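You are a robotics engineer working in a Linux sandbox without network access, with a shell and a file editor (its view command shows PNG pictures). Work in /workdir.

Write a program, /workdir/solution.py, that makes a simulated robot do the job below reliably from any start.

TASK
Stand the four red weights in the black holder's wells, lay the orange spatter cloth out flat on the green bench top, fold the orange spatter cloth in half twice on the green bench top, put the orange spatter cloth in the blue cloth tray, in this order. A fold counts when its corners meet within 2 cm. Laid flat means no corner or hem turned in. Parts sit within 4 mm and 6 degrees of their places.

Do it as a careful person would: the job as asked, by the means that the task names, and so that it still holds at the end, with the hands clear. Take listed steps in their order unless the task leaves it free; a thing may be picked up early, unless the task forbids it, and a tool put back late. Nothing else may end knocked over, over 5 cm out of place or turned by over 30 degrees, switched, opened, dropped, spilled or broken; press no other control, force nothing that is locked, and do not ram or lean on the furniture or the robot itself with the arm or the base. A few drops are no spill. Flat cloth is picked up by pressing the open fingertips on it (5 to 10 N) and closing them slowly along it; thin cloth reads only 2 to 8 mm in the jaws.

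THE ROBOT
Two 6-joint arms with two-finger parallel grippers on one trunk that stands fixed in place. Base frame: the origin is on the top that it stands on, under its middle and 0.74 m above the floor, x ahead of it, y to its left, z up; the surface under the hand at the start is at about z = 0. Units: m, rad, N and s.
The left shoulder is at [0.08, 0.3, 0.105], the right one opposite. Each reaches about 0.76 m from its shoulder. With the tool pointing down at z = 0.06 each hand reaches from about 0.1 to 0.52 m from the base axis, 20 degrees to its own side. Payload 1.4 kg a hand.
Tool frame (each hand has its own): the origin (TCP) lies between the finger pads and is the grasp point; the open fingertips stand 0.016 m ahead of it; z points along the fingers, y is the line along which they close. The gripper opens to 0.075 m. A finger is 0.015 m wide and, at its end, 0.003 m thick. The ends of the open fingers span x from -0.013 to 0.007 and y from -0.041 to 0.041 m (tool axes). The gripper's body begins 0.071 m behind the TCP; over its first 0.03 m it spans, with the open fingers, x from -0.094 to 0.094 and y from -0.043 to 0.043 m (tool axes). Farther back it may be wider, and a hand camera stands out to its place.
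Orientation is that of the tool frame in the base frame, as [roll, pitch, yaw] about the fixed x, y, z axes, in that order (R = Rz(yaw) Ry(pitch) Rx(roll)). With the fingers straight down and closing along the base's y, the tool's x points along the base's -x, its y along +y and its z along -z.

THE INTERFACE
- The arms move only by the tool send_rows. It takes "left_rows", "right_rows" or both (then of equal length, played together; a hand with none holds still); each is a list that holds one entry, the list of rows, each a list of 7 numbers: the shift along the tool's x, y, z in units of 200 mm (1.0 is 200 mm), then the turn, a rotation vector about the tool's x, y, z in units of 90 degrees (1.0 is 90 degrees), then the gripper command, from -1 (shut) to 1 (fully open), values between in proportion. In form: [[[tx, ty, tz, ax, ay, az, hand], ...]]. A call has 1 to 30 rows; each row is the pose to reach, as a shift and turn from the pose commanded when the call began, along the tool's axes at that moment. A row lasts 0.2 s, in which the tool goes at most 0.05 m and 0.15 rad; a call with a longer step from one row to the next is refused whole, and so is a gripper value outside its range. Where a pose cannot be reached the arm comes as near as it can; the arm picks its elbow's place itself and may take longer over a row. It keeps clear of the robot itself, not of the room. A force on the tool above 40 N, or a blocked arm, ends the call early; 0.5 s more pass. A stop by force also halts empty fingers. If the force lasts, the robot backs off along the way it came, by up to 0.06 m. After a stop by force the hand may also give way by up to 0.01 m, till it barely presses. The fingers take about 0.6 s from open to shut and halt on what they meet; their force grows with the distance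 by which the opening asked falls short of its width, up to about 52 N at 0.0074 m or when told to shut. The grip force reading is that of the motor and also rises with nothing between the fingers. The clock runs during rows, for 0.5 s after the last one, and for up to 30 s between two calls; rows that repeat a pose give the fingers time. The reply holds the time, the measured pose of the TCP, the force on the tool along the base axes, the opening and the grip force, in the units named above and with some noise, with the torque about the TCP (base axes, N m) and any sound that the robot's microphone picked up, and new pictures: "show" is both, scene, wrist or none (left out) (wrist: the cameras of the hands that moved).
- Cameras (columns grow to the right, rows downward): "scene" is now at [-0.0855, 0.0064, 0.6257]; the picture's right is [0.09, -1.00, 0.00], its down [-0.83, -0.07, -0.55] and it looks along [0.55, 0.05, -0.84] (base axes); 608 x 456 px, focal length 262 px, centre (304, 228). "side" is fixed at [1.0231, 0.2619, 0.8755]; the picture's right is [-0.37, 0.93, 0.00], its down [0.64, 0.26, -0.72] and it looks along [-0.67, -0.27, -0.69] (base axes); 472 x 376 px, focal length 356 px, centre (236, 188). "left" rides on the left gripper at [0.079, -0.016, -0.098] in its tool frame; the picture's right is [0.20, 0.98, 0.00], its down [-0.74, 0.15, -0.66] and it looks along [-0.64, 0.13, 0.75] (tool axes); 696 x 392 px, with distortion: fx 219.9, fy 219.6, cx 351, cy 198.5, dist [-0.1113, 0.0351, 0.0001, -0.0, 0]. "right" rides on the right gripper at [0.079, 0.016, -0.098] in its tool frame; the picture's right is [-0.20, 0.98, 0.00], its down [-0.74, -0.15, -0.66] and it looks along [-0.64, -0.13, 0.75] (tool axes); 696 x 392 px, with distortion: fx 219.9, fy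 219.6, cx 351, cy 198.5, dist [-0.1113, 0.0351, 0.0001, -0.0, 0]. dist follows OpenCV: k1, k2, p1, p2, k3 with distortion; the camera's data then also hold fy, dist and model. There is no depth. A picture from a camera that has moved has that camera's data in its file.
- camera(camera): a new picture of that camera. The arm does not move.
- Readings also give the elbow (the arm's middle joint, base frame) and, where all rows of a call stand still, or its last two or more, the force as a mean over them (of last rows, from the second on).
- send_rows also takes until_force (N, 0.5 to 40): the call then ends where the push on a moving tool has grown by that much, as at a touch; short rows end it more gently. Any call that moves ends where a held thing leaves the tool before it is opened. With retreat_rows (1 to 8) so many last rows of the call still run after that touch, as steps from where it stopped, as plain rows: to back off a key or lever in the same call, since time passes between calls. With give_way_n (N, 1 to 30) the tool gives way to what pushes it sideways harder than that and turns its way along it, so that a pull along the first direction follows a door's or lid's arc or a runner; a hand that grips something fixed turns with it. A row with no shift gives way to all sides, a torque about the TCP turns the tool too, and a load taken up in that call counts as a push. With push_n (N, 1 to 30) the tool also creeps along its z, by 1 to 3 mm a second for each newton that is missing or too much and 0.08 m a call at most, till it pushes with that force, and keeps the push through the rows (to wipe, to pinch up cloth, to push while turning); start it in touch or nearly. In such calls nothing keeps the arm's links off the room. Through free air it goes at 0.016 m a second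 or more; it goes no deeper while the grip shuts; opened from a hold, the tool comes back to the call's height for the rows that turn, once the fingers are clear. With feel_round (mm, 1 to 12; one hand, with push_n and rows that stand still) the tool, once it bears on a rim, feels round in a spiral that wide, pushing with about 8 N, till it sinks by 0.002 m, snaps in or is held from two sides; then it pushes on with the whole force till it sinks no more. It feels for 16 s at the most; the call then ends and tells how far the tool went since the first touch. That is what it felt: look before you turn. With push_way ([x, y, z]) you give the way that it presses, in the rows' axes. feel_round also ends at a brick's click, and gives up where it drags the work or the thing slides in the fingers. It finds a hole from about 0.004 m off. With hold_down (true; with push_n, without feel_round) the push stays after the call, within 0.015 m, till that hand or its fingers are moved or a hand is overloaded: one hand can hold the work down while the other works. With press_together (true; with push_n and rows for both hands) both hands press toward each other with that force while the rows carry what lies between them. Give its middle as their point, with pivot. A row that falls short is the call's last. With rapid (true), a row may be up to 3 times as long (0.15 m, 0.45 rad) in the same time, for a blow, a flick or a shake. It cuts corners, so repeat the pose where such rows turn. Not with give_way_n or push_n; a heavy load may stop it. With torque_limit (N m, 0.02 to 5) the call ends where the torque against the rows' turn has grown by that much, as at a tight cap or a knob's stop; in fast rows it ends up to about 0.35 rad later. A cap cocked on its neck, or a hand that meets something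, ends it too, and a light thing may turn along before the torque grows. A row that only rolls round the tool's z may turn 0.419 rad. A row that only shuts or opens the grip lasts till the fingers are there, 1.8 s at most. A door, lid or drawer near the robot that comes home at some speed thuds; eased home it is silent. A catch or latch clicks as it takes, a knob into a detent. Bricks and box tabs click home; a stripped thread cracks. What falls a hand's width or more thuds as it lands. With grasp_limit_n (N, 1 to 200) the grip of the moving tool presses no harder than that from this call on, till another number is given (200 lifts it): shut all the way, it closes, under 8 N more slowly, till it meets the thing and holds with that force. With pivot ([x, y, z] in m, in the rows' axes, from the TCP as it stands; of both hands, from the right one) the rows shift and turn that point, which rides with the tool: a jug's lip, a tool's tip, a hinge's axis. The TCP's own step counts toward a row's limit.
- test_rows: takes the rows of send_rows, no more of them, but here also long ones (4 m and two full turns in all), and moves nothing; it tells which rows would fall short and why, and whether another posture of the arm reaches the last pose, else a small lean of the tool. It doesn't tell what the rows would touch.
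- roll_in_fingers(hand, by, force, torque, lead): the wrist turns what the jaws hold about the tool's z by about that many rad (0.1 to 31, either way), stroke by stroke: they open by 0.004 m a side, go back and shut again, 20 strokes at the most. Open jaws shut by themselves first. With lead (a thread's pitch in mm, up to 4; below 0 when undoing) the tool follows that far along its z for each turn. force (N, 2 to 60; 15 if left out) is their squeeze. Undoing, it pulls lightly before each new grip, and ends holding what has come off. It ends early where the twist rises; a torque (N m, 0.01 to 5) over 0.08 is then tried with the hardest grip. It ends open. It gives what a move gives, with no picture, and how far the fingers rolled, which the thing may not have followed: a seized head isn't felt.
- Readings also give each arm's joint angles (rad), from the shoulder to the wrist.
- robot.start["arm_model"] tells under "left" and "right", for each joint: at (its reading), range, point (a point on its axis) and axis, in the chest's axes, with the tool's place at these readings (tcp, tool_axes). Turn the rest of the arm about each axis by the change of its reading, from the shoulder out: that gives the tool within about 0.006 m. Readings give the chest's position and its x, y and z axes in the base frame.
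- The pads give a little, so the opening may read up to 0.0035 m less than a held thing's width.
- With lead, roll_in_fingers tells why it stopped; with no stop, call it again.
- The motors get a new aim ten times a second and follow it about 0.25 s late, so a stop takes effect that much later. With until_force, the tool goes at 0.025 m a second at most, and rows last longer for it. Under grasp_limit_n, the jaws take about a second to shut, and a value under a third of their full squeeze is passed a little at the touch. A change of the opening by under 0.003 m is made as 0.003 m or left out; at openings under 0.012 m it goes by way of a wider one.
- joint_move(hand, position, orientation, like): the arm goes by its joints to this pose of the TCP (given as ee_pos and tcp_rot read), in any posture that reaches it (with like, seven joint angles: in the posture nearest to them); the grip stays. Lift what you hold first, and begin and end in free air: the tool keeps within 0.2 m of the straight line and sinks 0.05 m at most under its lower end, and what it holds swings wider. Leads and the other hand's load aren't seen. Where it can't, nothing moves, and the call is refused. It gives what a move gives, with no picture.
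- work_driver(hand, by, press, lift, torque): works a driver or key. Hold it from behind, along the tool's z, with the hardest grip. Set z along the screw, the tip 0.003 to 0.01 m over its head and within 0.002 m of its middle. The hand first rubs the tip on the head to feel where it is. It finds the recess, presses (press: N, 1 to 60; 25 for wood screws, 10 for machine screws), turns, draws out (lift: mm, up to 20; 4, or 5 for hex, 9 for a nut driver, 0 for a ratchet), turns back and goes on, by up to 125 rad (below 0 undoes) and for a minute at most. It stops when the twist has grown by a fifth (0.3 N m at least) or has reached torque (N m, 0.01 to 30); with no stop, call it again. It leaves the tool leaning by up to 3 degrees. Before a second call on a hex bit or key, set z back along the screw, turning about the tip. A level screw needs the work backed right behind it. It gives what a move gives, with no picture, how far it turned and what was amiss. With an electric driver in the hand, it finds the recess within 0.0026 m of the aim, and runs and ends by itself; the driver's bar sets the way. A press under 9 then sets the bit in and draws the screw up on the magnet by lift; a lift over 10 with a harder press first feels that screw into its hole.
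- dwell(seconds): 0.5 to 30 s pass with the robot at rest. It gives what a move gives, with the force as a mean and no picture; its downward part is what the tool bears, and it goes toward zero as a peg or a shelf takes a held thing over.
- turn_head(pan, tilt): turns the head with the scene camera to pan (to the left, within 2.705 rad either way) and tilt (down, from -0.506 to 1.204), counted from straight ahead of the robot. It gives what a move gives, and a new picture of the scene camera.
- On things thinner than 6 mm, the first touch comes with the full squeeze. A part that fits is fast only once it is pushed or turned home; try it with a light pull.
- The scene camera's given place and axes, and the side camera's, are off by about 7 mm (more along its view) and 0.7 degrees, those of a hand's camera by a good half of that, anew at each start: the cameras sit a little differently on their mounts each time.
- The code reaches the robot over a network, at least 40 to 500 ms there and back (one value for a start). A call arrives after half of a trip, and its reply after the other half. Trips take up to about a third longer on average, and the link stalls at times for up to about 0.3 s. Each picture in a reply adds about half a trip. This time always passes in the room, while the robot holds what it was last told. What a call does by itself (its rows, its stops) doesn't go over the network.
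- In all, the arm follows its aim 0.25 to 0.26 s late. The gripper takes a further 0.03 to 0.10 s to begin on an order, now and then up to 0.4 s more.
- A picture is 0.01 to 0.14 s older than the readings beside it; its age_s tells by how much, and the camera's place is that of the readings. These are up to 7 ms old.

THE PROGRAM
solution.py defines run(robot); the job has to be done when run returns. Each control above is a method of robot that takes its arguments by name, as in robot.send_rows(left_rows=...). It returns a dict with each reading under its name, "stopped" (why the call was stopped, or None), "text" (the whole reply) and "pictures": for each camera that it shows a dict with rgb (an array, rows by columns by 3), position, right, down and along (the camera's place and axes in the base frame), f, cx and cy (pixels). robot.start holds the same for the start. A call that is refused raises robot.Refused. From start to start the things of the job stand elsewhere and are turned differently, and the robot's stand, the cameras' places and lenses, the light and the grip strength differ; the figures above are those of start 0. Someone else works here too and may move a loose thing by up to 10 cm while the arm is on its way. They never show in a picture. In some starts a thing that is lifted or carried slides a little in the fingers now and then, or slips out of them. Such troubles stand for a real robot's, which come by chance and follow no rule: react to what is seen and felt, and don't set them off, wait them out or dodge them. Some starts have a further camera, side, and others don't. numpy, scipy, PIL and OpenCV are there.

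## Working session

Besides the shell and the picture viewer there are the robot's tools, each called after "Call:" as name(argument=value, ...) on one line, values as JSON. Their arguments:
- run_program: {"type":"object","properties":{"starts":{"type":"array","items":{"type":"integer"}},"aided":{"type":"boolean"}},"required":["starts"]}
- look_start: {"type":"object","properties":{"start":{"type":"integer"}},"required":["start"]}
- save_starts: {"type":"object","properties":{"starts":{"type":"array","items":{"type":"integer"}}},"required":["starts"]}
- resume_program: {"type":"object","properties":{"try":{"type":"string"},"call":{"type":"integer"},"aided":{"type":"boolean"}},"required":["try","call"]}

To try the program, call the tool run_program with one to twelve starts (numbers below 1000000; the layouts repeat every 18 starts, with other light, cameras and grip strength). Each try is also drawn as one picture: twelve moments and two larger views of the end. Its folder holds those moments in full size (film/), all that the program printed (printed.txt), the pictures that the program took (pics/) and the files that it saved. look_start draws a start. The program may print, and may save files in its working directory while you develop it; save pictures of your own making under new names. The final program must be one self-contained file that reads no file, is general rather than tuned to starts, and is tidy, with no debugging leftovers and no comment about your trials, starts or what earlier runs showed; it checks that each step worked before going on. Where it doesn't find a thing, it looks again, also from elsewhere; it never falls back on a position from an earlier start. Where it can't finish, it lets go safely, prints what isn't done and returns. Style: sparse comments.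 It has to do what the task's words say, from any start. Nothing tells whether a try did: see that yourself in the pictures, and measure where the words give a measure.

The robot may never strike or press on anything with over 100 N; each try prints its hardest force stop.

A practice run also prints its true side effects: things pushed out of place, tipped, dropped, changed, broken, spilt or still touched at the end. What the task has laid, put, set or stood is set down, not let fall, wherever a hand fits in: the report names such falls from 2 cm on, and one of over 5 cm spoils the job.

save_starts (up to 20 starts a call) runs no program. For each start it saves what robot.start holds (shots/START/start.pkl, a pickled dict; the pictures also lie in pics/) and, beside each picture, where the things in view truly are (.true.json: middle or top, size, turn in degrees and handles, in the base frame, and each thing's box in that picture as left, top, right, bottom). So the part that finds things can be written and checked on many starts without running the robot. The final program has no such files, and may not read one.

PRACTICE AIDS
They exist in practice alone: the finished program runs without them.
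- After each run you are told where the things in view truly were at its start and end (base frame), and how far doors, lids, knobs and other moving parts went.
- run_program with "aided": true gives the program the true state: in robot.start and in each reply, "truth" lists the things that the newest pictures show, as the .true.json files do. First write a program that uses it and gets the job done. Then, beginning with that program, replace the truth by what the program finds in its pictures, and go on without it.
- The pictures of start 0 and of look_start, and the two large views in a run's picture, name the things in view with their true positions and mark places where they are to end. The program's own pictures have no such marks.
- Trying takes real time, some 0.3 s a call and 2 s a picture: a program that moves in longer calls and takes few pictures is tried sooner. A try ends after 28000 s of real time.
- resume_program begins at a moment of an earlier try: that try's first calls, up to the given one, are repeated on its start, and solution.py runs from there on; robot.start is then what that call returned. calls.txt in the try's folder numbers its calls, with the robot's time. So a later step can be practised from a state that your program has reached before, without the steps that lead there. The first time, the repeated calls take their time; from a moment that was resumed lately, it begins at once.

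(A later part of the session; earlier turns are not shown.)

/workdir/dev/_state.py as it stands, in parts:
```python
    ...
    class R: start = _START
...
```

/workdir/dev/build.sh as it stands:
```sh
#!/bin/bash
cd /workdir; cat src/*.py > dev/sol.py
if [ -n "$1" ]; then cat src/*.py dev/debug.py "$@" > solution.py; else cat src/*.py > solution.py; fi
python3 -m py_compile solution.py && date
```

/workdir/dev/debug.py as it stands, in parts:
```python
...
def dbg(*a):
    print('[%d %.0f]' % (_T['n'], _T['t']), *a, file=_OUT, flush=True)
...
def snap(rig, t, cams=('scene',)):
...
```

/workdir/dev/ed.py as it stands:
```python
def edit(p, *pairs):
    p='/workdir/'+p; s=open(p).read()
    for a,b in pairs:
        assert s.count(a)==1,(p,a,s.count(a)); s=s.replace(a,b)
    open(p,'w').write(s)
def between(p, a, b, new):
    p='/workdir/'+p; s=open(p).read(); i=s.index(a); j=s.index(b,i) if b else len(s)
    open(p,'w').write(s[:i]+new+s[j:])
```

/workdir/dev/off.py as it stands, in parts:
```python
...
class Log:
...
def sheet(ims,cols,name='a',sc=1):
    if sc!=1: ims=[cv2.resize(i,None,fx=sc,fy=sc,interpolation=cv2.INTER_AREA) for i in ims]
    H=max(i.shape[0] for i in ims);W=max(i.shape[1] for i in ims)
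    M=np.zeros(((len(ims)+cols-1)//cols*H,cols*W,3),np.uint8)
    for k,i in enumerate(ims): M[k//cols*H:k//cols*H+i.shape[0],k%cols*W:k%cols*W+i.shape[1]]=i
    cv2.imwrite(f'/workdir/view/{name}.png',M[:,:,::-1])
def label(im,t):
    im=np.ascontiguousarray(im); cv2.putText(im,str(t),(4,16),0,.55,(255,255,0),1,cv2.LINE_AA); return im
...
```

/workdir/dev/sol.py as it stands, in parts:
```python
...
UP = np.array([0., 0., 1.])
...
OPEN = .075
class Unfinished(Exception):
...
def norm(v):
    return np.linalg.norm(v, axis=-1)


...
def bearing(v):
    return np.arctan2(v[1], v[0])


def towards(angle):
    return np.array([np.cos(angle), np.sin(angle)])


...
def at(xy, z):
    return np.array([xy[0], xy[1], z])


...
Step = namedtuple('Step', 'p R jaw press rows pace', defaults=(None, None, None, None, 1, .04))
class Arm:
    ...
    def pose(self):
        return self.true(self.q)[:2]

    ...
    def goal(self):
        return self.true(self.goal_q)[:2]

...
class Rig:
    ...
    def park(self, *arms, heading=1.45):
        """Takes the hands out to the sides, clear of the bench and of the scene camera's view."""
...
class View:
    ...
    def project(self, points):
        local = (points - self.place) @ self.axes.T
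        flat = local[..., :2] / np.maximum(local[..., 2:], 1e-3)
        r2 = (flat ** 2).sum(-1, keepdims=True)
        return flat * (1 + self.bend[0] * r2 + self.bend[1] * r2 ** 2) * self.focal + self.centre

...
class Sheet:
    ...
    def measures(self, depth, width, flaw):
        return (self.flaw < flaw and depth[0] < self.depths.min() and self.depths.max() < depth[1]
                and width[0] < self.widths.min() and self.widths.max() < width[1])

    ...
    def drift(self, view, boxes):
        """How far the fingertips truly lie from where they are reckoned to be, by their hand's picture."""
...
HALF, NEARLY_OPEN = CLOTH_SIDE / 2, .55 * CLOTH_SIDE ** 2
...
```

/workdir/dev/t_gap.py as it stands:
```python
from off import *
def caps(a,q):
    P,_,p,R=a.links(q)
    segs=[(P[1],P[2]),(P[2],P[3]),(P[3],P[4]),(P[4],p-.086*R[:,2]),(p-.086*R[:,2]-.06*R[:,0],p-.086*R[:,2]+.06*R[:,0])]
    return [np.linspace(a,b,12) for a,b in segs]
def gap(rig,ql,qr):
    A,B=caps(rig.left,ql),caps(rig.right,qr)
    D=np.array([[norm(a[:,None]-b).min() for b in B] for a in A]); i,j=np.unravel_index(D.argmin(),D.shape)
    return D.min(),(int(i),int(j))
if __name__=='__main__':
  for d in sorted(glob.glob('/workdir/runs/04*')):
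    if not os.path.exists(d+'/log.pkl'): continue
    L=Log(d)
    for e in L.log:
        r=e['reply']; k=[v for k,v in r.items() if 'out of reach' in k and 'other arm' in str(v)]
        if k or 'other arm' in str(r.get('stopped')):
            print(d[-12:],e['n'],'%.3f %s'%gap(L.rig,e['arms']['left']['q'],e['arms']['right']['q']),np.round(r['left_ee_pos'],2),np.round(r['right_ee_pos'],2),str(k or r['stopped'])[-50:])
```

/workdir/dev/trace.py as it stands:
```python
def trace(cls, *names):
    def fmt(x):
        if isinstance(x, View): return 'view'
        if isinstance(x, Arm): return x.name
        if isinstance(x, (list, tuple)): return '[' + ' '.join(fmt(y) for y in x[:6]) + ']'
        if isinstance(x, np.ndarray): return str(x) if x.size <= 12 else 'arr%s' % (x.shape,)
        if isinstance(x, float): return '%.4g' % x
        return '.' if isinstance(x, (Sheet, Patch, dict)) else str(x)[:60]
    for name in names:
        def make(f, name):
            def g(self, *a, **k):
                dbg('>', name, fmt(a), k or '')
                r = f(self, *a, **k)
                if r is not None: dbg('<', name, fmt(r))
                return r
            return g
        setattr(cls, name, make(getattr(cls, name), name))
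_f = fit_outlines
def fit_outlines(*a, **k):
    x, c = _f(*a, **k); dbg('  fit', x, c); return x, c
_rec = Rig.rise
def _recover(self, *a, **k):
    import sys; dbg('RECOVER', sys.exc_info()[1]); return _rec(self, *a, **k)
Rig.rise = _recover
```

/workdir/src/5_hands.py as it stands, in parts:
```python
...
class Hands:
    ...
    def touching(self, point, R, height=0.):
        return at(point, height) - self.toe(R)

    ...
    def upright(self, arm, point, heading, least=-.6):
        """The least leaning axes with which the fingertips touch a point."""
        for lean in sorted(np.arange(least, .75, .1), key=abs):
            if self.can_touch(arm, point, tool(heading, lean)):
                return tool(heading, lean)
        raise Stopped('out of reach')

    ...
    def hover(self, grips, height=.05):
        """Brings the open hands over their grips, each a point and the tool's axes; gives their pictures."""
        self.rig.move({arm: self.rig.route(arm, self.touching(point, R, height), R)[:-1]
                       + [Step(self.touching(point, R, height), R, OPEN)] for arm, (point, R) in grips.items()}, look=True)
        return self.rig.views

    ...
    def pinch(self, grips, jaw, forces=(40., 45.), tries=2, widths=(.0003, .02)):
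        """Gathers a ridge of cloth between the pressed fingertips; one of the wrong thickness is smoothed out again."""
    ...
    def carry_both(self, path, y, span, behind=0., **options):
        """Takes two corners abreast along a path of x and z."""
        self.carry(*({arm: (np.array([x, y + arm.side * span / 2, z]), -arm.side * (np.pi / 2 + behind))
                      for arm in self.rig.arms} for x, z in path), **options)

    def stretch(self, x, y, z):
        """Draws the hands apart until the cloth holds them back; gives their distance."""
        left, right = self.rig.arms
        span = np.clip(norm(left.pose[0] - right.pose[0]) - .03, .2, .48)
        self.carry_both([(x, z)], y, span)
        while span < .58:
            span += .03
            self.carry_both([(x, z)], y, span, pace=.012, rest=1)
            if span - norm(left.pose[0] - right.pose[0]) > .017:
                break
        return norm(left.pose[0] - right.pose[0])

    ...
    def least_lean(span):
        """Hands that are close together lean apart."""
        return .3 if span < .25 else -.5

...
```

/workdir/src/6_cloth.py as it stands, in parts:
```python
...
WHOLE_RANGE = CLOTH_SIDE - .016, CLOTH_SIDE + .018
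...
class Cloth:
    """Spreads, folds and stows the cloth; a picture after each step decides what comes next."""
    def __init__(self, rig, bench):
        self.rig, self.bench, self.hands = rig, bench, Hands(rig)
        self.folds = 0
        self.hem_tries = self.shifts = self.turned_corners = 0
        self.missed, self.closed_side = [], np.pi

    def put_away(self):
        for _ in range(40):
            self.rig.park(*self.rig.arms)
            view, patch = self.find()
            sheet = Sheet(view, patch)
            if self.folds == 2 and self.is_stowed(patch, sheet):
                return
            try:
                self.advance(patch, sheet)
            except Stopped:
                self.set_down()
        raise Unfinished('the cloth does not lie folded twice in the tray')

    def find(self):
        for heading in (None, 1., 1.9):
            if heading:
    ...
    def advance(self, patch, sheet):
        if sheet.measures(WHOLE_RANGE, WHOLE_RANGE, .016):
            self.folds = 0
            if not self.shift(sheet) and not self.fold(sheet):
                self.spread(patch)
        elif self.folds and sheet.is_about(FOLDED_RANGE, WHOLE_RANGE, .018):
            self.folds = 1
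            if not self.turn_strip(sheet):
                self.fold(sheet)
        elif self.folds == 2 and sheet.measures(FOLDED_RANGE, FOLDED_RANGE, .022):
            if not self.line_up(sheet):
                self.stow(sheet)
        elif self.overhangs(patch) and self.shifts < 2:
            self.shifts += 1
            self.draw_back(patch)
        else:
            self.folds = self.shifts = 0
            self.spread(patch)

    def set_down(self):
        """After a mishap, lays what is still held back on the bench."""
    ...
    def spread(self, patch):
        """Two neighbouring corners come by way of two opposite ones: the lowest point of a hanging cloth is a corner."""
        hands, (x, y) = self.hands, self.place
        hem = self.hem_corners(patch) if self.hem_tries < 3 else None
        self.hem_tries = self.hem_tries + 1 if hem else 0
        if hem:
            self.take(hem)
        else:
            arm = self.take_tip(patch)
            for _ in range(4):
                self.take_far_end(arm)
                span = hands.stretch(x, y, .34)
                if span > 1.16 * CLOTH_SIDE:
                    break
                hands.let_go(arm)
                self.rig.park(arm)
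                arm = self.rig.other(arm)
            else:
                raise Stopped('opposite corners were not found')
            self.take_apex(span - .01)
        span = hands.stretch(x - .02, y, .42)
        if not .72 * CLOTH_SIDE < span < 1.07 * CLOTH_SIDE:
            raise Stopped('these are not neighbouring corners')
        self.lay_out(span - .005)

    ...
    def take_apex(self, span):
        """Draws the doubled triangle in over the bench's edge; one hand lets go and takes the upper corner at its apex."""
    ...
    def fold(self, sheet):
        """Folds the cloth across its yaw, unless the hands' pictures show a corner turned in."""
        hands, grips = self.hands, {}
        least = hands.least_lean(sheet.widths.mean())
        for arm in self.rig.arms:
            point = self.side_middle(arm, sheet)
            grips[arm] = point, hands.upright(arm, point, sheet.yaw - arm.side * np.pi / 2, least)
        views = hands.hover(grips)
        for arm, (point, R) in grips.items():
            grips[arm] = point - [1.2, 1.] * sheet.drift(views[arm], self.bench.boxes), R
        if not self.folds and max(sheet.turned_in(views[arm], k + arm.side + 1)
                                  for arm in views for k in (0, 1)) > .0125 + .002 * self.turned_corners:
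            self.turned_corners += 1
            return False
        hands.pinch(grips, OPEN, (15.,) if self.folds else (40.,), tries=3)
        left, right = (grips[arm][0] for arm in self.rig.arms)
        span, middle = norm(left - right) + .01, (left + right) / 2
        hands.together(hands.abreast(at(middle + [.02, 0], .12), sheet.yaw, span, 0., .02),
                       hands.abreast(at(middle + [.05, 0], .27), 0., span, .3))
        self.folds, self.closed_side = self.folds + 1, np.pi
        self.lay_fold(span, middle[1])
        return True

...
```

```bash
cd /workdir; grep -v "fit \|stops so far" runs/044_start140/dbg.txt | cut -c1-200 | tail -n +14 | head -90
```

```text
[112 285]    PINCH right [ 0.3639 -0.2816] head 1.56 z [ 0.  0. -1.] [0.211 0.202 0.45  0.444]
[116 293]    PRESSED left miss [0.3 0.2] aim shift [0.7 0.6]
[116 293]    PRESSED right miss [ 1.3 -0.7] aim shift [ 0.6 -1. ]
[117 293]    true pressed [[0.153, -0.295, 0.002], [0.565, -0.292, 0.001], [0.574, 0.116, 0.006], [0.164, 0.115, 0.001]] 0.98
[120 301]    held [('left', 0.0025), ('right', 0.0025)]
[121 301]    true pinched [[0.185, -0.297, 0.001], [0.532, -0.296, 0.001], [0.541, 0.119, 0.005], [0.195, 0.116, 0.001]] 0.84
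[122 304]    held [('left', 0.0025), ('right', 0.0025)]
[123 304]    true hanging [[0.414, -0.299, 0.071], [0.424, -0.293, 0.075], [0.426, 0.117, 0.08], [0.423, 0.106, 0.076]] 0.14
[123 304] > lay_fold [0.3939 -0.08983] 
[124 308]    held [('left', 0.0025), ('right', 0.0025)]
[125 314]    held [('left', 0.0025), ('right', 0.0025)]
[126 316] < fold True
[129 324]    TRUE [[0.506, -0.294, 0.001], [0.504, -0.288, 0.003], [0.496, 0.126, 0.006], [0.496, 0.118, 0.001]] 0.51 gaps [  7   9 406 412 414 420]
[129 324]    SHEET c [ 0.3975 -0.0871] yaw 0.02 d [0.2103 0.2091] w [0.4167 0.419 ] flaw 0.0057 area 0.515
[129 324] > turn_strip [.] 
[129 324] !! Stopped out of reach
[129 324] > slide [.] 
[132 341] < turn_strip True
[135 349]    TRUE [[0.142, -0.149, 0.001], [0.147, -0.148, 0.003], [0.56, -0.175, 0.006], [0.555, -0.172, 0.001]] 0.5 gaps [  5   8 409 414 414 419]
[135 349]    SHEET c [ 0.3563 -0.0599] yaw -0.06 d [0.4175 0.4147] w [0.206  0.2085] flaw 0.0060 area 0.512
[135 349] > turn_strip [.] 
[135 349] < turn_strip False
[135 349] > fold [.] 
[137 357] REACH left  row 2 (row 2: the arm would meet the other arm; short by 0.005 m and 0.017 rad)
[137 357] !! Stopped left hand out of reach, approached as far as the arm can
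[137 357] > set_down [] 
[137 357] RECOVER left hand out of reach, approached as far as the arm can
[138 358] REACH right row 1 (row 1: the arm would meet the other arm; short by 0.006 m and 0.017 rad)
[138 358] !! Stopped right hand out of reach, approached as far as the arm can
[139 359] REACH right row 1 (row 1: the arm would meet the other arm; short by 0.006 m and 0.017 rad)
[139 359] !! Stopped right hand out of reach, approached as far as the arm can
[142 369] SHORT left goal [0.0937 0.5781 0.14  ] is [0.104  0.5808 0.1256]
[145 370]    TRUE [[0.142, -0.149, 0.001], [0.147, -0.148, 0.003], [0.56, -0.175, 0.006], [0.555, -0.172, 0.001]] 0.5 gaps [  5   8 409 414 414 419]
[145 370]    SHEET c [ 0.3563 -0.06  ] yaw -0.06 d [0.4173 0.4149] w [0.2061 0.2086] flaw 0.0059 area 0.512
[145 370] > turn_strip [.] 
[145 370] < turn_strip False
[145 370] > fold [.] 
[147 378] REACH left  row 2 (row 2: the arm would meet the other arm; short by 0.004 m and 0.017 rad)
[147 378] !! Stopped left hand out of reach, approached as far as the arm can
[147 378] > set_down [] 
[147 378] RECOVER left hand out of reach, approached as far as the arm can
[148 379] REACH right row 1 (row 1: the arm would meet the other arm; short by 0.008 m and 0.017 rad)
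[148 379] !! Stopped right hand out of reach, approached as far as the arm can
[149 380] REACH right row 1 (row 1: the arm would meet the other arm; short by 0.006 m and 0.017 rad)
[149 380] !! Stopped right hand out of reach, approached as far as the arm can
[152 389] SHORT left goal [0.0937 0.5781 0.14  ] is [0.1054 0.5805 0.126 ]
[155 391]    TRUE [[0.142, -0.149, 0.001], [0.147, -0.148, 0.003], [0.56, -0.175, 0.006], [0.555, -0.172, 0.001]] 0.5 gaps [  5   8 409 414 414 419]
[155 391]    SHEET c [ 0.3563 -0.06  ] yaw -0.06 d [0.4173 0.4148] w [0.206  0.2084] flaw 0.0059 area 0.511
[155 391] > turn_strip [.] 
[155 391] < turn_strip False
[155 391] > fold [.] 
[157 399] REACH left  row 2 (row 2: the arm would meet the other arm; short by 0.005 m and 0.017 rad)
[157 399] !! Stopped left hand out of reach, approached as far as the arm can
[157 399] > set_down [] 
[157 399] RECOVER left hand out of reach, approached as far as the arm can
[158 400] REACH right row 1 (row 1: the arm would meet the other arm; short by 0.006 m and 0.017 rad)
[158 400] !! Stopped right hand out of reach, approached as far as the arm can
[159 400] REACH right row 1 (row 1: the arm would meet the other arm; short by 0.007 m and 0.017 rad)
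[159 400] !! Stopped right hand out of reach, approached as far as the arm can
[162 410] SHORT left goal [0.0937 0.5781 0.14  ] is [0.1056 0.5795 0.1251]
[165 412]    TRUE [[0.142, -0.149, 0.001], [0.147, -0.148, 0.003], [0.56, -0.175, 0.006], [0.555, -0.172, 0.001]] 0.5 gaps [  5   8 409 414 414 419]
[165 412]    SHEET c [ 0.3563 -0.0599] yaw -0.06 d [0.4174 0.4148] w [0.206  0.2085] flaw 0.0059 area 0.512
[165 412] > turn_strip [.] 
[165 412] < turn_strip False
[165 412] > fold [.] 
[167 419] REACH left  row 2 (row 2: the arm would meet the other arm; short by 0.007 m and 0.017 rad)
[167 419] !! Stopped left hand out of reach, approached as far as the arm can
[167 419] > set_down [] 
[167 419] RECOVER left hand out of reach, approached as far as the arm can
[168 420] REACH right row 1 (row 1: the arm would meet the other arm; short by 0.005 m and 0.017 rad)
[168 420] !! Stopped right hand out of reach, approached as far as the arm can
[169 421] REACH right row 1 (row 1: the arm would meet the other arm; short by 0.007 m and 0.017 rad)
[169 421] !! Stopped right hand out of reach, approached as far as the arm can
[172 431] SHORT left goal [0.0937 0.5781 0.14  ] is [0.1057 0.5816 0.1271]
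[175 432]    TRUE [[0.142, -0.149, 0.001], [0.147, -0.148, 0.003], [0.56, -0.175, 0.006], [0.555, -0.172, 0.001]] 0.5 gaps [  5   8 409 414 414 419]
[175 432]    SHEET c [ 0.3562 -0.06  ] yaw -0.06 d [0.4174 0.4149] w [0.2061 0.2085] flaw 0.0060 area 0.512
[175 432] > turn_strip [.] 
[175 432] < turn_strip False
[175 432] > fold [.] 
[177 440] REACH left  row 2 (row 2: the arm would meet the other arm; short by 0.007 m and 0.017 rad)
[177 440] !! Stopped left hand out of reach, approached as far as the arm can
[177 440] > set_down [] 
[177 440] RECOVER left hand out of reach, approached as far as the arm can
[178 441] REACH right row 1 (row 1: the arm would meet the other arm; short by 0.007 m and 0.017 rad)
[178 441] !! Stopped right hand out of reach, approached as far as the arm can
[179 442] REACH right row 1 (row 1: the arm would meet the other arm; short by 0.007 m and 0.017 rad)
[179 442] !! Stopped right hand out of reach, approached as far as the arm can
[182 451] SHORT left goal [0.0937 0.5781 0.14  ] is [0.1032 0.5799 0.1273]
[185 453]    TRUE [[0.142, -0.149, 0.001], [0.147, -0.148, 0.003], [0.56, -0.175, 0.006], [0.555, -0.172, 0.001]] 0.5 gaps [  5   8 409 414 414 419]
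[185 453]    SHEET c [ 0.3563 -0.06  ] yaw -0.06 d [0.4175 0.4149] w [0.2062 0.2084] flaw 0.0060 area 0.512
```

```bash
cd /workdir/dev; python3 - <<'E'
from t_gap import *
for d,ns in (('043_start140',(140,141,142,145)),('044_start140',(137,147))):
    L=Log('/workdir/runs/'+d)
    for e in L.log:
        if e['n'] in ns:
            r=e['reply']; C=[]
            for a in('left','right'):
                p=np.array(r[a+'_ee_pos']); R=Rotation.from_euler('xyz',r[a+'_tcp_rot']).as_matrix(); C.append((p+R@[-.094,0,-.071],p,R[:,2]))
            print(d,e['n'],'%.3f %s'%gap(L.rig,e['arms']['left']['q'],e['arms']['right']['q']),'corner gap %.3f'%norm(C[0][0]-C[1][0]),C[0][1],C[1][1],C[0][2].round(2),C[1][2].round(2))
E
```

```text
043_start140 140 0.185 (4, 4) corner gap 0.113 [0.3546 0.1193 0.1285] [ 0.3501 -0.1261  0.1255] [ 0.03 -0.33 -0.94] [ 0.12  0.25 -0.96]
043_start140 141 0.083 (4, 4) corner gap 0.013 [0.3341 0.0689 0.0651] [ 0.3329 -0.0754  0.062 ] [-0.04 -0.34 -0.94] [ 0.06  0.27 -0.96]
043_start140 142 0.104 (4, 4) corner gap 0.031 [0.3438 0.0787 0.0208] [ 0.3401 -0.0862  0.0209] [-0.04 -0.34 -0.94] [ 0.06  0.27 -0.96]
043_start140 145 0.103 (4, 4) corner gap 0.029 [0.3447 0.0777 0.0197] [ 0.3413 -0.0849  0.0193] [-0.04 -0.34 -0.94] [ 0.06  0.28 -0.96]
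044_start140 137 0.085 (4, 4) corner gap 0.014 [0.3451 0.0102 0.1255] [ 0.3416 -0.1373  0.125 ] [-0.04 -0.34 -0.94] [ 0.06  0.26 -0.96]
044_start140 147 0.085 (4, 4) corner gap 0.012 [0.3445 0.0105 0.1244] [ 0.3422 -0.1371  0.1257] [-0.05 -0.34 -0.94] [ 0.06  0.26 -0.96]
```

```bash
cd /workdir/dev; cat > /tmp/p.py <<'E'
from ed import *
H='src/5_hands.py'; C='src/6_cloth.py'
edit(H,("return .3 if span < .25 else -.5","return .37 if span < .25 else -.5"))
edit(C,("        views = hands.hover(grips)\n","        views = hands.hover({arm: (point + [0, .012 * arm.side], R) for arm, (point, R) in grips.items()})\n"),
("""            try:
                self.advance(patch, sheet)
            except Stopped:
                self.set_down()
""","""            try:
                self.advance(patch, sheet)
                self.mishaps = 0
            except Stopped:
                self.mishaps += 1
                self.set_down()
"""),
("self.hem_tries = self.shifts = self.turned_corners = 0","self.hem_tries = self.shifts = self.turned_corners = self.mishaps = 0"),
("""        if sheet.measures(WHOLE_RANGE, WHOLE_RANGE, .016):
""","""        if self.mishaps >= 4:
            self.folds = self.shifts = self.mishaps = 0
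            self.spread(patch)
        elif sheet.measures(WHOLE_RANGE, WHOLE_RANGE, .016):
"""))
E
PYTHONPATH=. python3 /tmp/p.py; cat > e_nospread.py <<'E'
def _stop(self, *a): raise Unfinished('enough')
Cloth.spread = _stop
_sd = Cloth.set_down
def _sd2(self):
    _sd(self); self.find()
    if self.mishaps >= 2: raise Unfinished('enough')
Cloth.set_down = _sd2
E
python3 resume.py 044_start140 135 dev/trace.py dev/e_all.py dev/e_nospread.py
```

```text
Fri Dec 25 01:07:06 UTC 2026
```

Call:
resume_program(try="044_start140", call=135, aided=true)

```text
start 140: the program ran to its end; ended at 397 s after 21 calls; force stops 0; side effects: none; picture: runs/045_start140/film.png
truly, at the start (base frame, m): red cloth weight middle [0.466, -0.497, 0.023], turned 104.0 degrees; red cloth weight middle [0.528, -0.299, 0.023], turned -54.0 degrees; red cloth weight middle [0.432, -0.321, 0.023], turned -13.0 degrees; red cloth weight middle [0.485, -0.419, 0.023], turned -151.0 degrees; orange spatter cloth middle [0.367, -0.03, 0.025], its own corners [[0.417, -0.158, 0.001], [0.452, -0.02, 0.001], [0.21, 0.03, 0.003], [0.397, -0.139, 0.027]], 17% lying open; green bench top top [0.235, -0.05, 0.0], turned 90.0 degrees; cloth tray top [0.33, 0.337, 0.004], turned 67.0 degrees; blue cloth tray middle [0.33, 0.337, 0.015], turned 67.0 degrees
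truly, at the end (base frame, m): red cloth weight middle [0.346, -0.447, 0.028], turned 103.0 degrees; red cloth weight middle [0.346, -0.374, 0.028], turned -68.0 degrees; red cloth weight middle [0.272, -0.446, 0.028], turned -44.0 degrees; red cloth weight middle [0.272, -0.373, 0.028], turned -155.0 degrees; orange spatter cloth middle [0.4, -0.061, 0.004], its own corners [[0.505, -0.156, 0.001], [0.487, -0.164, 0.002], [0.506, -0.154, 0.009], [0.505, -0.149, 0.003]], 25% lying open; green bench top top [0.235, -0.05, 0.0], turned 90.0 degrees; cloth tray top [0.33, 0.337, 0.004], turned 67.0 degrees; blue cloth tray middle [0.33, 0.337, 0.015], turned 67.0 degrees
^^^
  File "solution.py", line 1803, in h
    f(self, *a, **k); return g(self, *a, **k)
                             ~^^^^^^^^^^^^^^^
  File "solution.py", line 1390, in advance
    self.spread(patch)
    ~~~~~~~~~~~^^^^^^^
  File "solution.py", line 1919, in _stop
    def _stop(self, *a): raise Unfinished('enough')
                         ^^^^^^^^^^^^^^^^^^^^^^^^^^
<run_path>.Unfinished: enough
```

```bash
cd /workdir; head -5 runs/044_start140/calls.txt; grep -v "fit \|stops so far" runs/045_start140/dbg.txt | cut -c1-200 | head -90
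```

```text
1 0.9 s joint_move
2 2.1 s joint_move
3 6.4 s send_rows
4 7.7 s turn_head
5 13.8 s send_rows
[136 0]    true resumed [[0.142, -0.149, 0.001], [0.147, -0.148, 0.003], [0.56, -0.175, 0.006], [0.555, -0.172, 0.001]]
[137 0]    TRUE [[0.142, -0.149, 0.001], [0.147, -0.148, 0.003], [0.56, -0.175, 0.006], [0.555, -0.172, 0.001]] 0.5 gaps [  5   8 409 414 414 419]
[137 0]    SHEET c [ 0.3563 -0.06  ] yaw -0.06 d [0.4175 0.4149] w [0.2061 0.2085] flaw 0.0059 area 0.511
[137 0] > turn_strip [.] 
[137 0] < turn_strip False
[137 0] > fold [.] 
[139 358]    DRIFT [-0.018  -0.0078] cloth only [-0.018  -0.0078] hand [0.3546 0.0313 0.0687]
[139 358]    DRIFT [-0.0031  0.007 ] cloth only [-0.0036  0.0071] hand [ 0.3461 -0.1624  0.0643]
[139 358]    PINCH left [0.3799 0.0274] head -1.63 z [-0.0224 -0.3609 -0.9323] [0.296 0.292 0.271 0.265]
[139 358]    PINCH right [ 0.3524 -0.157 ] head 1.51 z [ 0.0224  0.3609 -0.9323] [0.211 0.206 0.208 0.203]
[143 366]    PRESSED left miss [-0.6  0.9] aim shift [ 1.6 -0.5]
[143 366]    PRESSED right miss [ 1.6 -0.2] aim shift [0.1 0.7]
[144 366]    true pressed [[0.142, -0.149, 0.001], [0.147, -0.147, 0.003], [0.559, -0.176, 0.006], [0.554, -0.173, 0.001]] 0.5
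[147 373]    held [('left', 0.0046), ('right', 0.0039)]
[148 373]    true pinched [[0.173, -0.145, 0.001], [0.185, -0.146, 0.003], [0.517, -0.186, 0.006], [0.515, -0.181, 0.001]] 0.42
[149 377]    held [('left', 0.0041), ('right', 0.0048)]
[150 377]    true hanging [[0.423, -0.169, 0.071], [0.418, -0.172, 0.087], [0.433, -0.169, 0.075], [0.424, -0.162, 0.07]] 0.05
[150 377] > lay_fold [0.1965 -0.06479] 
[151 381]    held [('left', 0.0039), ('right', 0.0048)]
[152 386]    held [('left', 0.0039), ('right', 0.0048)]
[153 389] < fold True
[156 396]    TRUE [[0.505, -0.156, 0.001], [0.487, -0.164, 0.002], [0.506, -0.154, 0.009], [0.505, -0.149, 0.003]] 0.25 gaps [ 7  8  8 20 23 23]
[156 396]    SHEET c [ 0.4023 -0.0604] yaw 0.03 d [0.2069 0.2019] w [0.2188 0.2067] flaw 0.0087 area 0.254
[156 396] Traceback (most recent call last):
  File "solution.py", line 1760, in g
    f(robot)
    ~^^^^^^^
  File "solution.py", line 1917, in _resumed_run
    cloth.put_away(); print('Done.')
    ~~~~~~~~~~~~~~^^
  File "solution.py", line 1348, in put_away
    self.advance(patch, sheet)
    ~~~~~~~~~~~~^^^^^^^^^^^^^^
  File "solution.py", line 1803, in h
    f(self, *a, **k); return g(self, *a, **k)
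                             ~^^^^^^^^^^^^^^^
  File "solution.py", line 1390, in advance
    self.spread(patch)
    ~~~~~~~~~~~^^^^^^^
  File "solution.py", line 1919, in _stop
    def _stop(self, *a): raise Unfinished('enough')
                         ^^^^^^^^^^^^^^^^^^^^^^^^^^
<run_path>.Unfinished: enough

[156 396] real 193
```

```bash
cd /workdir/dev; cat > /tmp/p.py <<'E'
from ed import *
H='src/5_hands.py'; C='src/6_cloth.py'
edit(H,("""        \"\"\"Draws the hands apart until the cloth holds them back; gives their distance.\"\"\"
""","""        \"\"\"Draws the hands apart until the cloth holds them back, but not so far as to skew it; gives their distance.\"\"\"
"""),
("""        span = np.clip(norm(left.pose[0] - right.pose[0]) - .03, .2, .48)
        self.carry_both([(x, z)], y, span)
        while span < .58:
            span += .03
""","""        span = np.clip(norm(left.pose[0] - right.pose[0]) - .03, .2, .45)
        self.carry_both([(x, z)], y, span)
        while span < .505:
            span = min(span + .03, .505)
"""))
edit(C,("self.take_apex(span - .01)","self.take_apex(min(span - .005, .495))"))
E
PYTHONPATH=. python3 /tmp/p.py; cat > e_stow.py <<'E'
FOLDED_RANGE = (.17, .23)
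def _stow(self, sheet):
    rig, hands, bench, arm = self.rig, self.hands, self.bench, self.bench.tray_arm
    def step(point, way, height, pace=.02):
        R = hands.upright(arm, point, bearing(way) - arm.side * np.pi / 2)
        return Step(hands.touching(point, R, height), R, press=0., pace=pace)
    def go(t, *s):
        rig.go(arm, *s); snap(rig, t, ('scene', 'side')); dbg('   width', arm.width)
    lead = towards(self.closed_side)
    point = sheet.centre + (np.sort((sheet.corners - sheet.centre) @ lead)[2:].mean() - INSET) * lead
    R = step(point, lead, 0.).R
    view = hands.hover({arm: (point, R)}, .06)[arm]
    point = point - sheet.drift(view, bench.boxes)
    hands.pinch({arm: (point, R)}, JAW, (FORCE,), widths=(.003, .03))
    snap(rig, 'pinched', ('scene', 'side', 'left'))
    way, tray = towards(self.way_in), bench.tray[:2]
    go('up', step(point + .02 * lead, lead, .035, .01), step(tray - .21 * way, way, .062))
    go('over', step(tray - .03 * way, way, .06))
    end = tray + (.092 - INSET + EXTRA) * way
    go('down', step(end + .01 * way, way, .04), step(end, way, .005, .008), Step(press=7., rows=2))
    for k in (1, 2):
        go('open', Step(arm.goal[0] + at(PULL / 2 * way, 0), jaw=k * OUT / 2, rows=6))
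    go('off', Step(press=0.), Step(arm.goal[0] + .06 * UP, pace=.015))
    rig.park(arm); self.find(); snap(rig, 'end', ('side',)); raise Unfinished('enough')
Cloth.stow = _stow
INSET, JAW, FORCE, EXTRA, PULL, OUT = .062, OPEN, 20., 0., .018, OPEN
E
python3 resume.py 045_start140 156 dev/trace.py dev/e_all.py dev/e_nospread.py dev/e_stow.py
```

```text
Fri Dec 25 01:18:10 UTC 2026
```

Call:
resume_program(try="045_start140", call=156, aided=true)

```text
start 140: the program ran to its end; ended at 461 s after 40 calls; force stops 0; side effects: none; picture: runs/046_start140/film.png
truly, at the start (base frame, m): red cloth weight middle [0.466, -0.497, 0.023], turned 104.0 degrees; red cloth weight middle [0.528, -0.299, 0.023], turned -54.0 degrees; red cloth weight middle [0.432, -0.321, 0.023], turned -13.0 degrees; red cloth weight middle [0.485, -0.419, 0.023], turned -151.0 degrees; orange spatter cloth middle [0.367, -0.03, 0.025], its own corners [[0.417, -0.158, 0.001], [0.452, -0.02, 0.001], [0.21, 0.03, 0.003], [0.397, -0.139, 0.027]], 17% lying open; green bench top top [0.235, -0.05, 0.0], turned 90.0 degrees; cloth tray top [0.33, 0.337, 0.004], turned 67.0 degrees; blue cloth tray middle [0.33, 0.337, 0.015], turned 67.0 degrees
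truly, at the end (base frame, m): red cloth weight middle [0.346, -0.447, 0.028], turned 103.0 degrees; red cloth weight middle [0.346, -0.374, 0.028], turned -68.0 degrees; red cloth weight middle [0.272, -0.446, 0.028], turned -44.0 degrees; red cloth weight middle [0.272, -0.373, 0.028], turned -155.0 degrees; orange spatter cloth middle [0.319, 0.313, 0.013], its own corners [[0.193, 0.273, 0.007], [0.189, 0.262, 0.006], [0.195, 0.277, 0.016], [0.198, 0.272, 0.009]], 21% lying open; green bench top top [0.235, -0.05, 0.0], turned 90.0 degrees; cloth tray top [0.33, 0.337, 0.004], turned 67.0 degrees; blue cloth tray middle [0.33, 0.337, 0.015], turned 67.0 degrees
rn g(self, *a, **k)
                             ~^^^^^^^^^^^^^^^
  File "solution.py", line 1384, in advance
    self.stow(sheet)
    ~~~~~~~~~^^^^^^^
  File "solution.py", line 1949, in _stow
    rig.park(arm); self.find(); snap(rig, 'end', ('side',)); raise Unfinished('enough')
                                                             ^^^^^^^^^^^^^^^^^^^^^^^^^^
<run_path>.Unfinished: enough
```

```bash
cd /workdir; grep -v "fit \|stops so far" runs/046_start140/dbg.txt | cut -c1-200 | head -50; cat dev/t_seq.py
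```

```text
[157 0]    true resumed [[0.505, -0.156, 0.001], [0.487, -0.164, 0.002], [0.506, -0.154, 0.009], [0.505, -0.149, 0.003]]
[158 0]    TRUE [[0.505, -0.156, 0.001], [0.487, -0.164, 0.002], [0.506, -0.154, 0.009], [0.505, -0.149, 0.003]] 0.25 gaps [ 7  8  8 20 23 23]
[158 0]    SHEET c [ 0.4021 -0.0605] yaw 0.03 d [0.2071 0.2023] w [0.2189 0.2067] flaw 0.0087 area 0.253
[158 0] > line_up [.] 
[158 0] > slide [. 0.075] 
[161 412] < line_up True
[164 420]    TRUE [[0.163, -0.031, 0.001], [0.16, -0.012, 0.002], [0.164, -0.032, 0.009], [0.169, -0.032, 0.003]] 0.25 gaps [ 6  8  8 19 22 22]
[164 420]    SHEET c [0.2895 0.0436] yaw -0.27 d [0.2239 0.214 ] w [0.197  0.2164] flaw 0.0098 area 0.260
[164 420] > line_up [.] 
[164 420] < line_up False
[165 425]    DRIFT [-0.0038 -0.0085] cloth only [ 0.0017 -0.006 ] hand [0.299  0.0815 0.0794]
[165 425]    PINCH left [0.3045 0.0918] head -0.27 z [ 0.  0. -1.] [0.187 0.178 0.187 0.184]
[167 429]    PRESSED left miss [2.8 0. ] aim shift [0. 0.]
[168 433] STOPPED stopped in row 8 (left hand): the held thing left the tool; the commanded pose is now the measured one
[168 433] !! Stopped stopped in row 8 (left hand): the held thing left the tool; the commanded pose is now the measured one
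[171 438]    held [('left', 0.0067)]
[174 438]    true pinched [[0.171, 0.002, 0.003], [0.166, 0.012, 0.003], [0.173, 0.005, 0.012], [0.178, 0.002, 0.005]] 0.2
[177 441]    true up [[0.14, 0.057, 0.002], [0.135, 0.065, 0.002], [0.137, 0.059, 0.006], [0.146, 0.057, 0.004]] 0.15
[177 441]    width 0.0067
[180 444]    true over [[0.187, 0.263, 0.01], [0.184, 0.254, 0.015], [0.189, 0.267, 0.016], [0.193, 0.261, 0.011]] 0.16
[180 444]    width 0.0067
[183 447]    true down [[0.202, 0.294, 0.007], [0.199, 0.282, 0.006], [0.204, 0.298, 0.016], [0.207, 0.292, 0.009]] 0.2
[183 447]    width 0.0067
[186 450]    true open [[0.199, 0.286, 0.007], [0.195, 0.274, 0.006], [0.201, 0.289, 0.016], [0.204, 0.284, 0.009]] 0.21
[186 450]    width 0.038
[189 452]    true open [[0.193, 0.273, 0.007], [0.189, 0.262, 0.006], [0.195, 0.277, 0.016], [0.198, 0.272, 0.009]] 0.21
[189 452]    width 0.075
[192 455]    true off [[0.193, 0.273, 0.007], [0.189, 0.262, 0.006], [0.195, 0.277, 0.016], [0.198, 0.272, 0.009]] 0.21
[192 455]    width 0.075
[195 460]    TRUE [[0.193, 0.273, 0.007], [0.189, 0.262, 0.006], [0.195, 0.277, 0.016], [0.198, 0.272, 0.009]] 0.21 gaps [ 5  9 10 12 14 19]
[196 460]    true end [[0.193, 0.273, 0.007], [0.189, 0.262, 0.006], [0.195, 0.277, 0.016], [0.198, 0.272, 0.009]] 0.21
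[196 460] Traceback (most recent call last):
  File "solution.py", line 1760, in g
    f(robot)
    ~^^^^^^^
  File "solution.py", line 1917, in _resumed_run
    cloth.put_away(); print('Done.')
    ~~~~~~~~~~~~~~^^
  File "solution.py", line 1348, in put_away
    self.advance(patch, sheet)
    ~~~~~~~~~~~~^^^^^^^^^^^^^^
  File "solution.py", line 1803, in h
    f(self, *a, **k); return g(self, *a, **k)
                             ~^^^^^^^^^^^^^^^
  File "solution.py", line 1384, in advance
    self.stow(sheet)
    ~~~~~~~~~^^^^^^^
  File "solution.py", line 1949, in _stow
    rig.park(arm); self.find(); snap(rig, 'end', ('side',)); raise Unfinished('enough')
                                                             ^^^^^^^^^^^^^^^^^^^^^^^^^^
"""scene pictures in order: t_seq.py DIR:lo:hi[:tagprefix] ..."""
from off import *
def seq(d,lo,hi,pre='',box=(124,50,484,380),k=.72,cams=('scene',)):
    L=Log('/workdir/runs/'+d); row=[]
    for i,e in enumerate(L.log):
        if not lo<=e['n']<=hi or pre and not any(p in e.get('tag','') for p in pre.split(',')): continue
        for cam in cams:
            if cam not in e['reply'].get('pictures',{}): continue
            v=L.view(i,cam); T=[t for t in e['reply'].get('truth',[]) if 'spatter' in t['name']]
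            im=v.rgb.copy(); im=np.clip(im*(120/max(np.median(im[...,1]),60)),0,255).astype(np.uint8)
            P=v.project(np.array(T[0]['own_corners'])) if T else np.zeros((0,2)); b=box
            if cam in('left','right'): im=im[::-1,::-1].copy(); P=np.array(im.shape[1::-1])-1-P; b=(170,60,530,390)
            im=cv2.resize(im[b[1]:b[3],b[0]:b[2]],None,fx=k,fy=k,interpolation=cv2.INTER_AREA)
            for j,p in enumerate(P):
                if np.abs(p).max()<3000:
                    q=((p-b[:2]+.5)*k).astype(int); cv2.circle(im,tuple(q),1,(255,255,255),-1); cv2.putText(im,str(j),tuple(q+[3,-3]),0,.4,(255,255,255),1)
            row.append(label(im,'%s %s'%(d.split('start')[1],e.get('tag',e['n']))))
    return row
if __name__=='__main__':
    ims=[]
    for a in sys.argv[1:]:
        a=a.split(':'); ims+=seq(a[0],int(a[1]),int(a[2]),*a[3:4],cams=a[4].split(',') if len(a)>4 else ('scene',))
    print(len(ims)); sheet(ims[:28],7)
```

```bash
cd /workdir/dev; cat > t_zoom.py <<'E'
"""pictures cropped round the cloth: t_zoom.py DIR:lo:hi[:tags[:cams]] ... ; env HALF, COLS"""
from off import *
half=float(os.environ.get('HALF',.19)); S=int(os.environ.get('S',330)); ims=[]
for a in sys.argv[1:]:
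    a=a.split(':'); L=Log('/workdir/runs/'+a[0]); pre=a[3] if len(a)>3 else ''; cams=a[4].split(',') if len(a)>4 else ('scene',)
    for cam in cams:
      for i,e in enumerate(L.log):
        if not int(a[1])<=e['n']<=int(a[2]) or pre and not any(p in e.get('tag','') for p in pre.split(',')): continue
        if cam not in e['reply'].get('pictures',{}): continue
        v=L.view(i,cam); T=[t for t in e['reply'].get('truth',[]) if 'spatter' in t['name']]
        if not T: continue
        c=np.array(T[0]['centre']); u=v.project(c); r=half*v.focal[0]/((c-v.place)@v.axes[2]); k=S/2/r
        M=np.array([[k,0,S/2-k*u[0]],[0,k,S/2-k*u[1]]]); im=cv2.warpAffine(v.rgb,M,(S,S),flags=cv2.INTER_CUBIC)
        im=np.clip(im*(120/max(np.median(im[...,1]),60)),0,255).astype(np.uint8)
        P=v.project(np.array(T[0]['own_corners']))*k+M[:,2]
        if cam in('left','right'): im=im[::-1,::-1].copy(); P=S-1-P
        for j,p in enumerate(P):
            if np.abs(p).max()<3000: cv2.circle(im,tuple(p.astype(int)),1,(255,255,255),-1)
        ims.append(label(im,'%s %s'%(a[0].split('start')[1],e.get('tag',e['n']))))
sheet(ims[:24],int(os.environ.get('COLS',5)))
E
python3 t_zoom.py 046_start140:158:196::scene,side
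```

```text
(no output)
```

View /workdir/view/a.png

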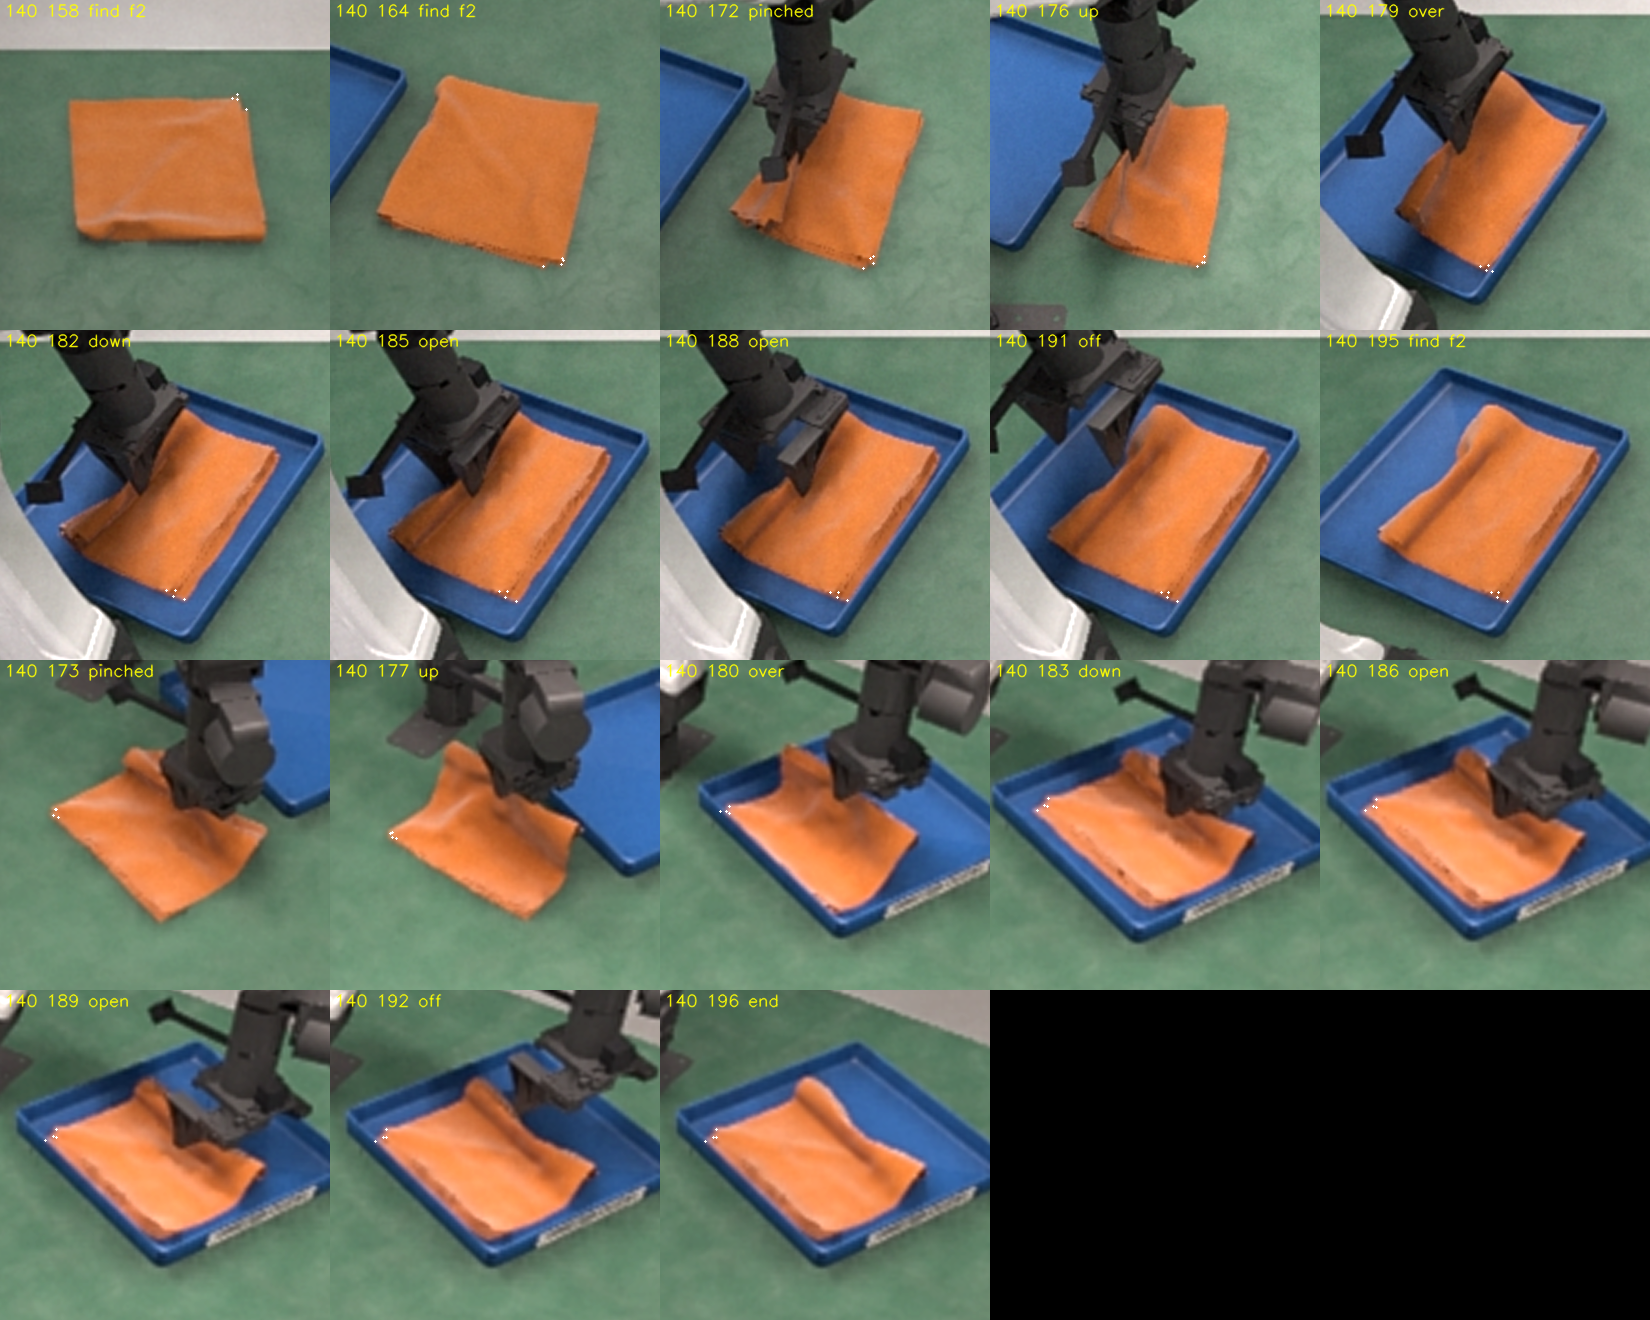

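```bash
cd /workdir/dev; cat > /tmp/p.py <<'E'
from ed import *
between('dev/e_stow.py',"    go('up'","    for k in",'''    end = tray + (.098 - INSET) * way
    rig.go(arm, step(point + .02 * lead, lead, .04, .01), step(tray - .21 * way, way, .072))
    go('over', step(end + .05 * way, way, .07), step(end + .055 * way, way, .05))
    go('down', step(end + .03 * way, way, .027, .008), step(end, way, .007, .008), Step(press=7., rows=2))
''')
edit('dev/e_stow.py',(".062, OPEN, 20., 0., .018, OPEN",".072, OPEN, 20., 0., .0, OPEN"))
E
PYTHONPATH=. python3 /tmp/p.py; python3 resume.py 046_start140 164 dev/trace.py dev/e_all.py dev/e_nospread.py dev/e_stow.py; cat >> ../solution.py <<'E'
_ci = Cloth.__init__
def _ci2(self, *a): _ci(self, *a); self.closed_side = 1.3
Cloth.__init__ = _ci2
E
```

```text
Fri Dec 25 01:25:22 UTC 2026
```

Call:
resume_program(try="046_start140", call=164, aided=true)

```text
start 140: the program ran to its end; ended at 466 s after 32 calls; force stops 0; side effects: none; picture: runs/047_start140/film.png
truly, at the start (base frame, m): red cloth weight middle [0.466, -0.497, 0.023], turned 104.0 degrees; red cloth weight middle [0.528, -0.299, 0.023], turned -54.0 degrees; red cloth weight middle [0.432, -0.321, 0.023], turned -13.0 degrees; red cloth weight middle [0.485, -0.419, 0.023], turned -151.0 degrees; orange spatter cloth middle [0.367, -0.03, 0.025], its own corners [[0.417, -0.158, 0.001], [0.452, -0.02, 0.001], [0.21, 0.03, 0.003], [0.397, -0.139, 0.027]], 17% lying open; green bench top top [0.235, -0.05, 0.0], turned 90.0 degrees; cloth tray top [0.33, 0.337, 0.004], turned 67.0 degrees; blue cloth tray middle [0.33, 0.337, 0.015], turned 67.0 degrees
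truly, at the end (base frame, m): red cloth weight middle [0.346, -0.447, 0.028], turned 103.0 degrees; red cloth weight middle [0.346, -0.374, 0.028], turned -68.0 degrees; red cloth weight middle [0.272, -0.446, 0.028], turned -44.0 degrees; red cloth weight middle [0.272, -0.373, 0.028], turned -155.0 degrees; orange spatter cloth middle [0.339, 0.371, 0.014], its own corners [[0.223, 0.34, 0.006], [0.223, 0.344, 0.005], [0.213, 0.33, 0.01], [0.225, 0.343, 0.008]], 18% lying open; green bench top top [0.235, -0.05, 0.0], turned 90.0 degrees; cloth tray top [0.33, 0.337, 0.004], turned 67.0 degrees; blue cloth tray middle [0.33, 0.337, 0.015], turned 67.0 degrees
rn g(self, *a, **k)
                             ~^^^^^^^^^^^^^^^
  File "solution.py", line 1384, in advance
    self.stow(sheet)
    ~~~~~~~~~^^^^^^^
  File "solution.py", line 1949, in _stow
    rig.park(arm); self.find(); snap(rig, 'end', ('side',)); raise Unfinished('enough')
                                                             ^^^^^^^^^^^^^^^^^^^^^^^^^^
<run_path>.Unfinished: enough
```

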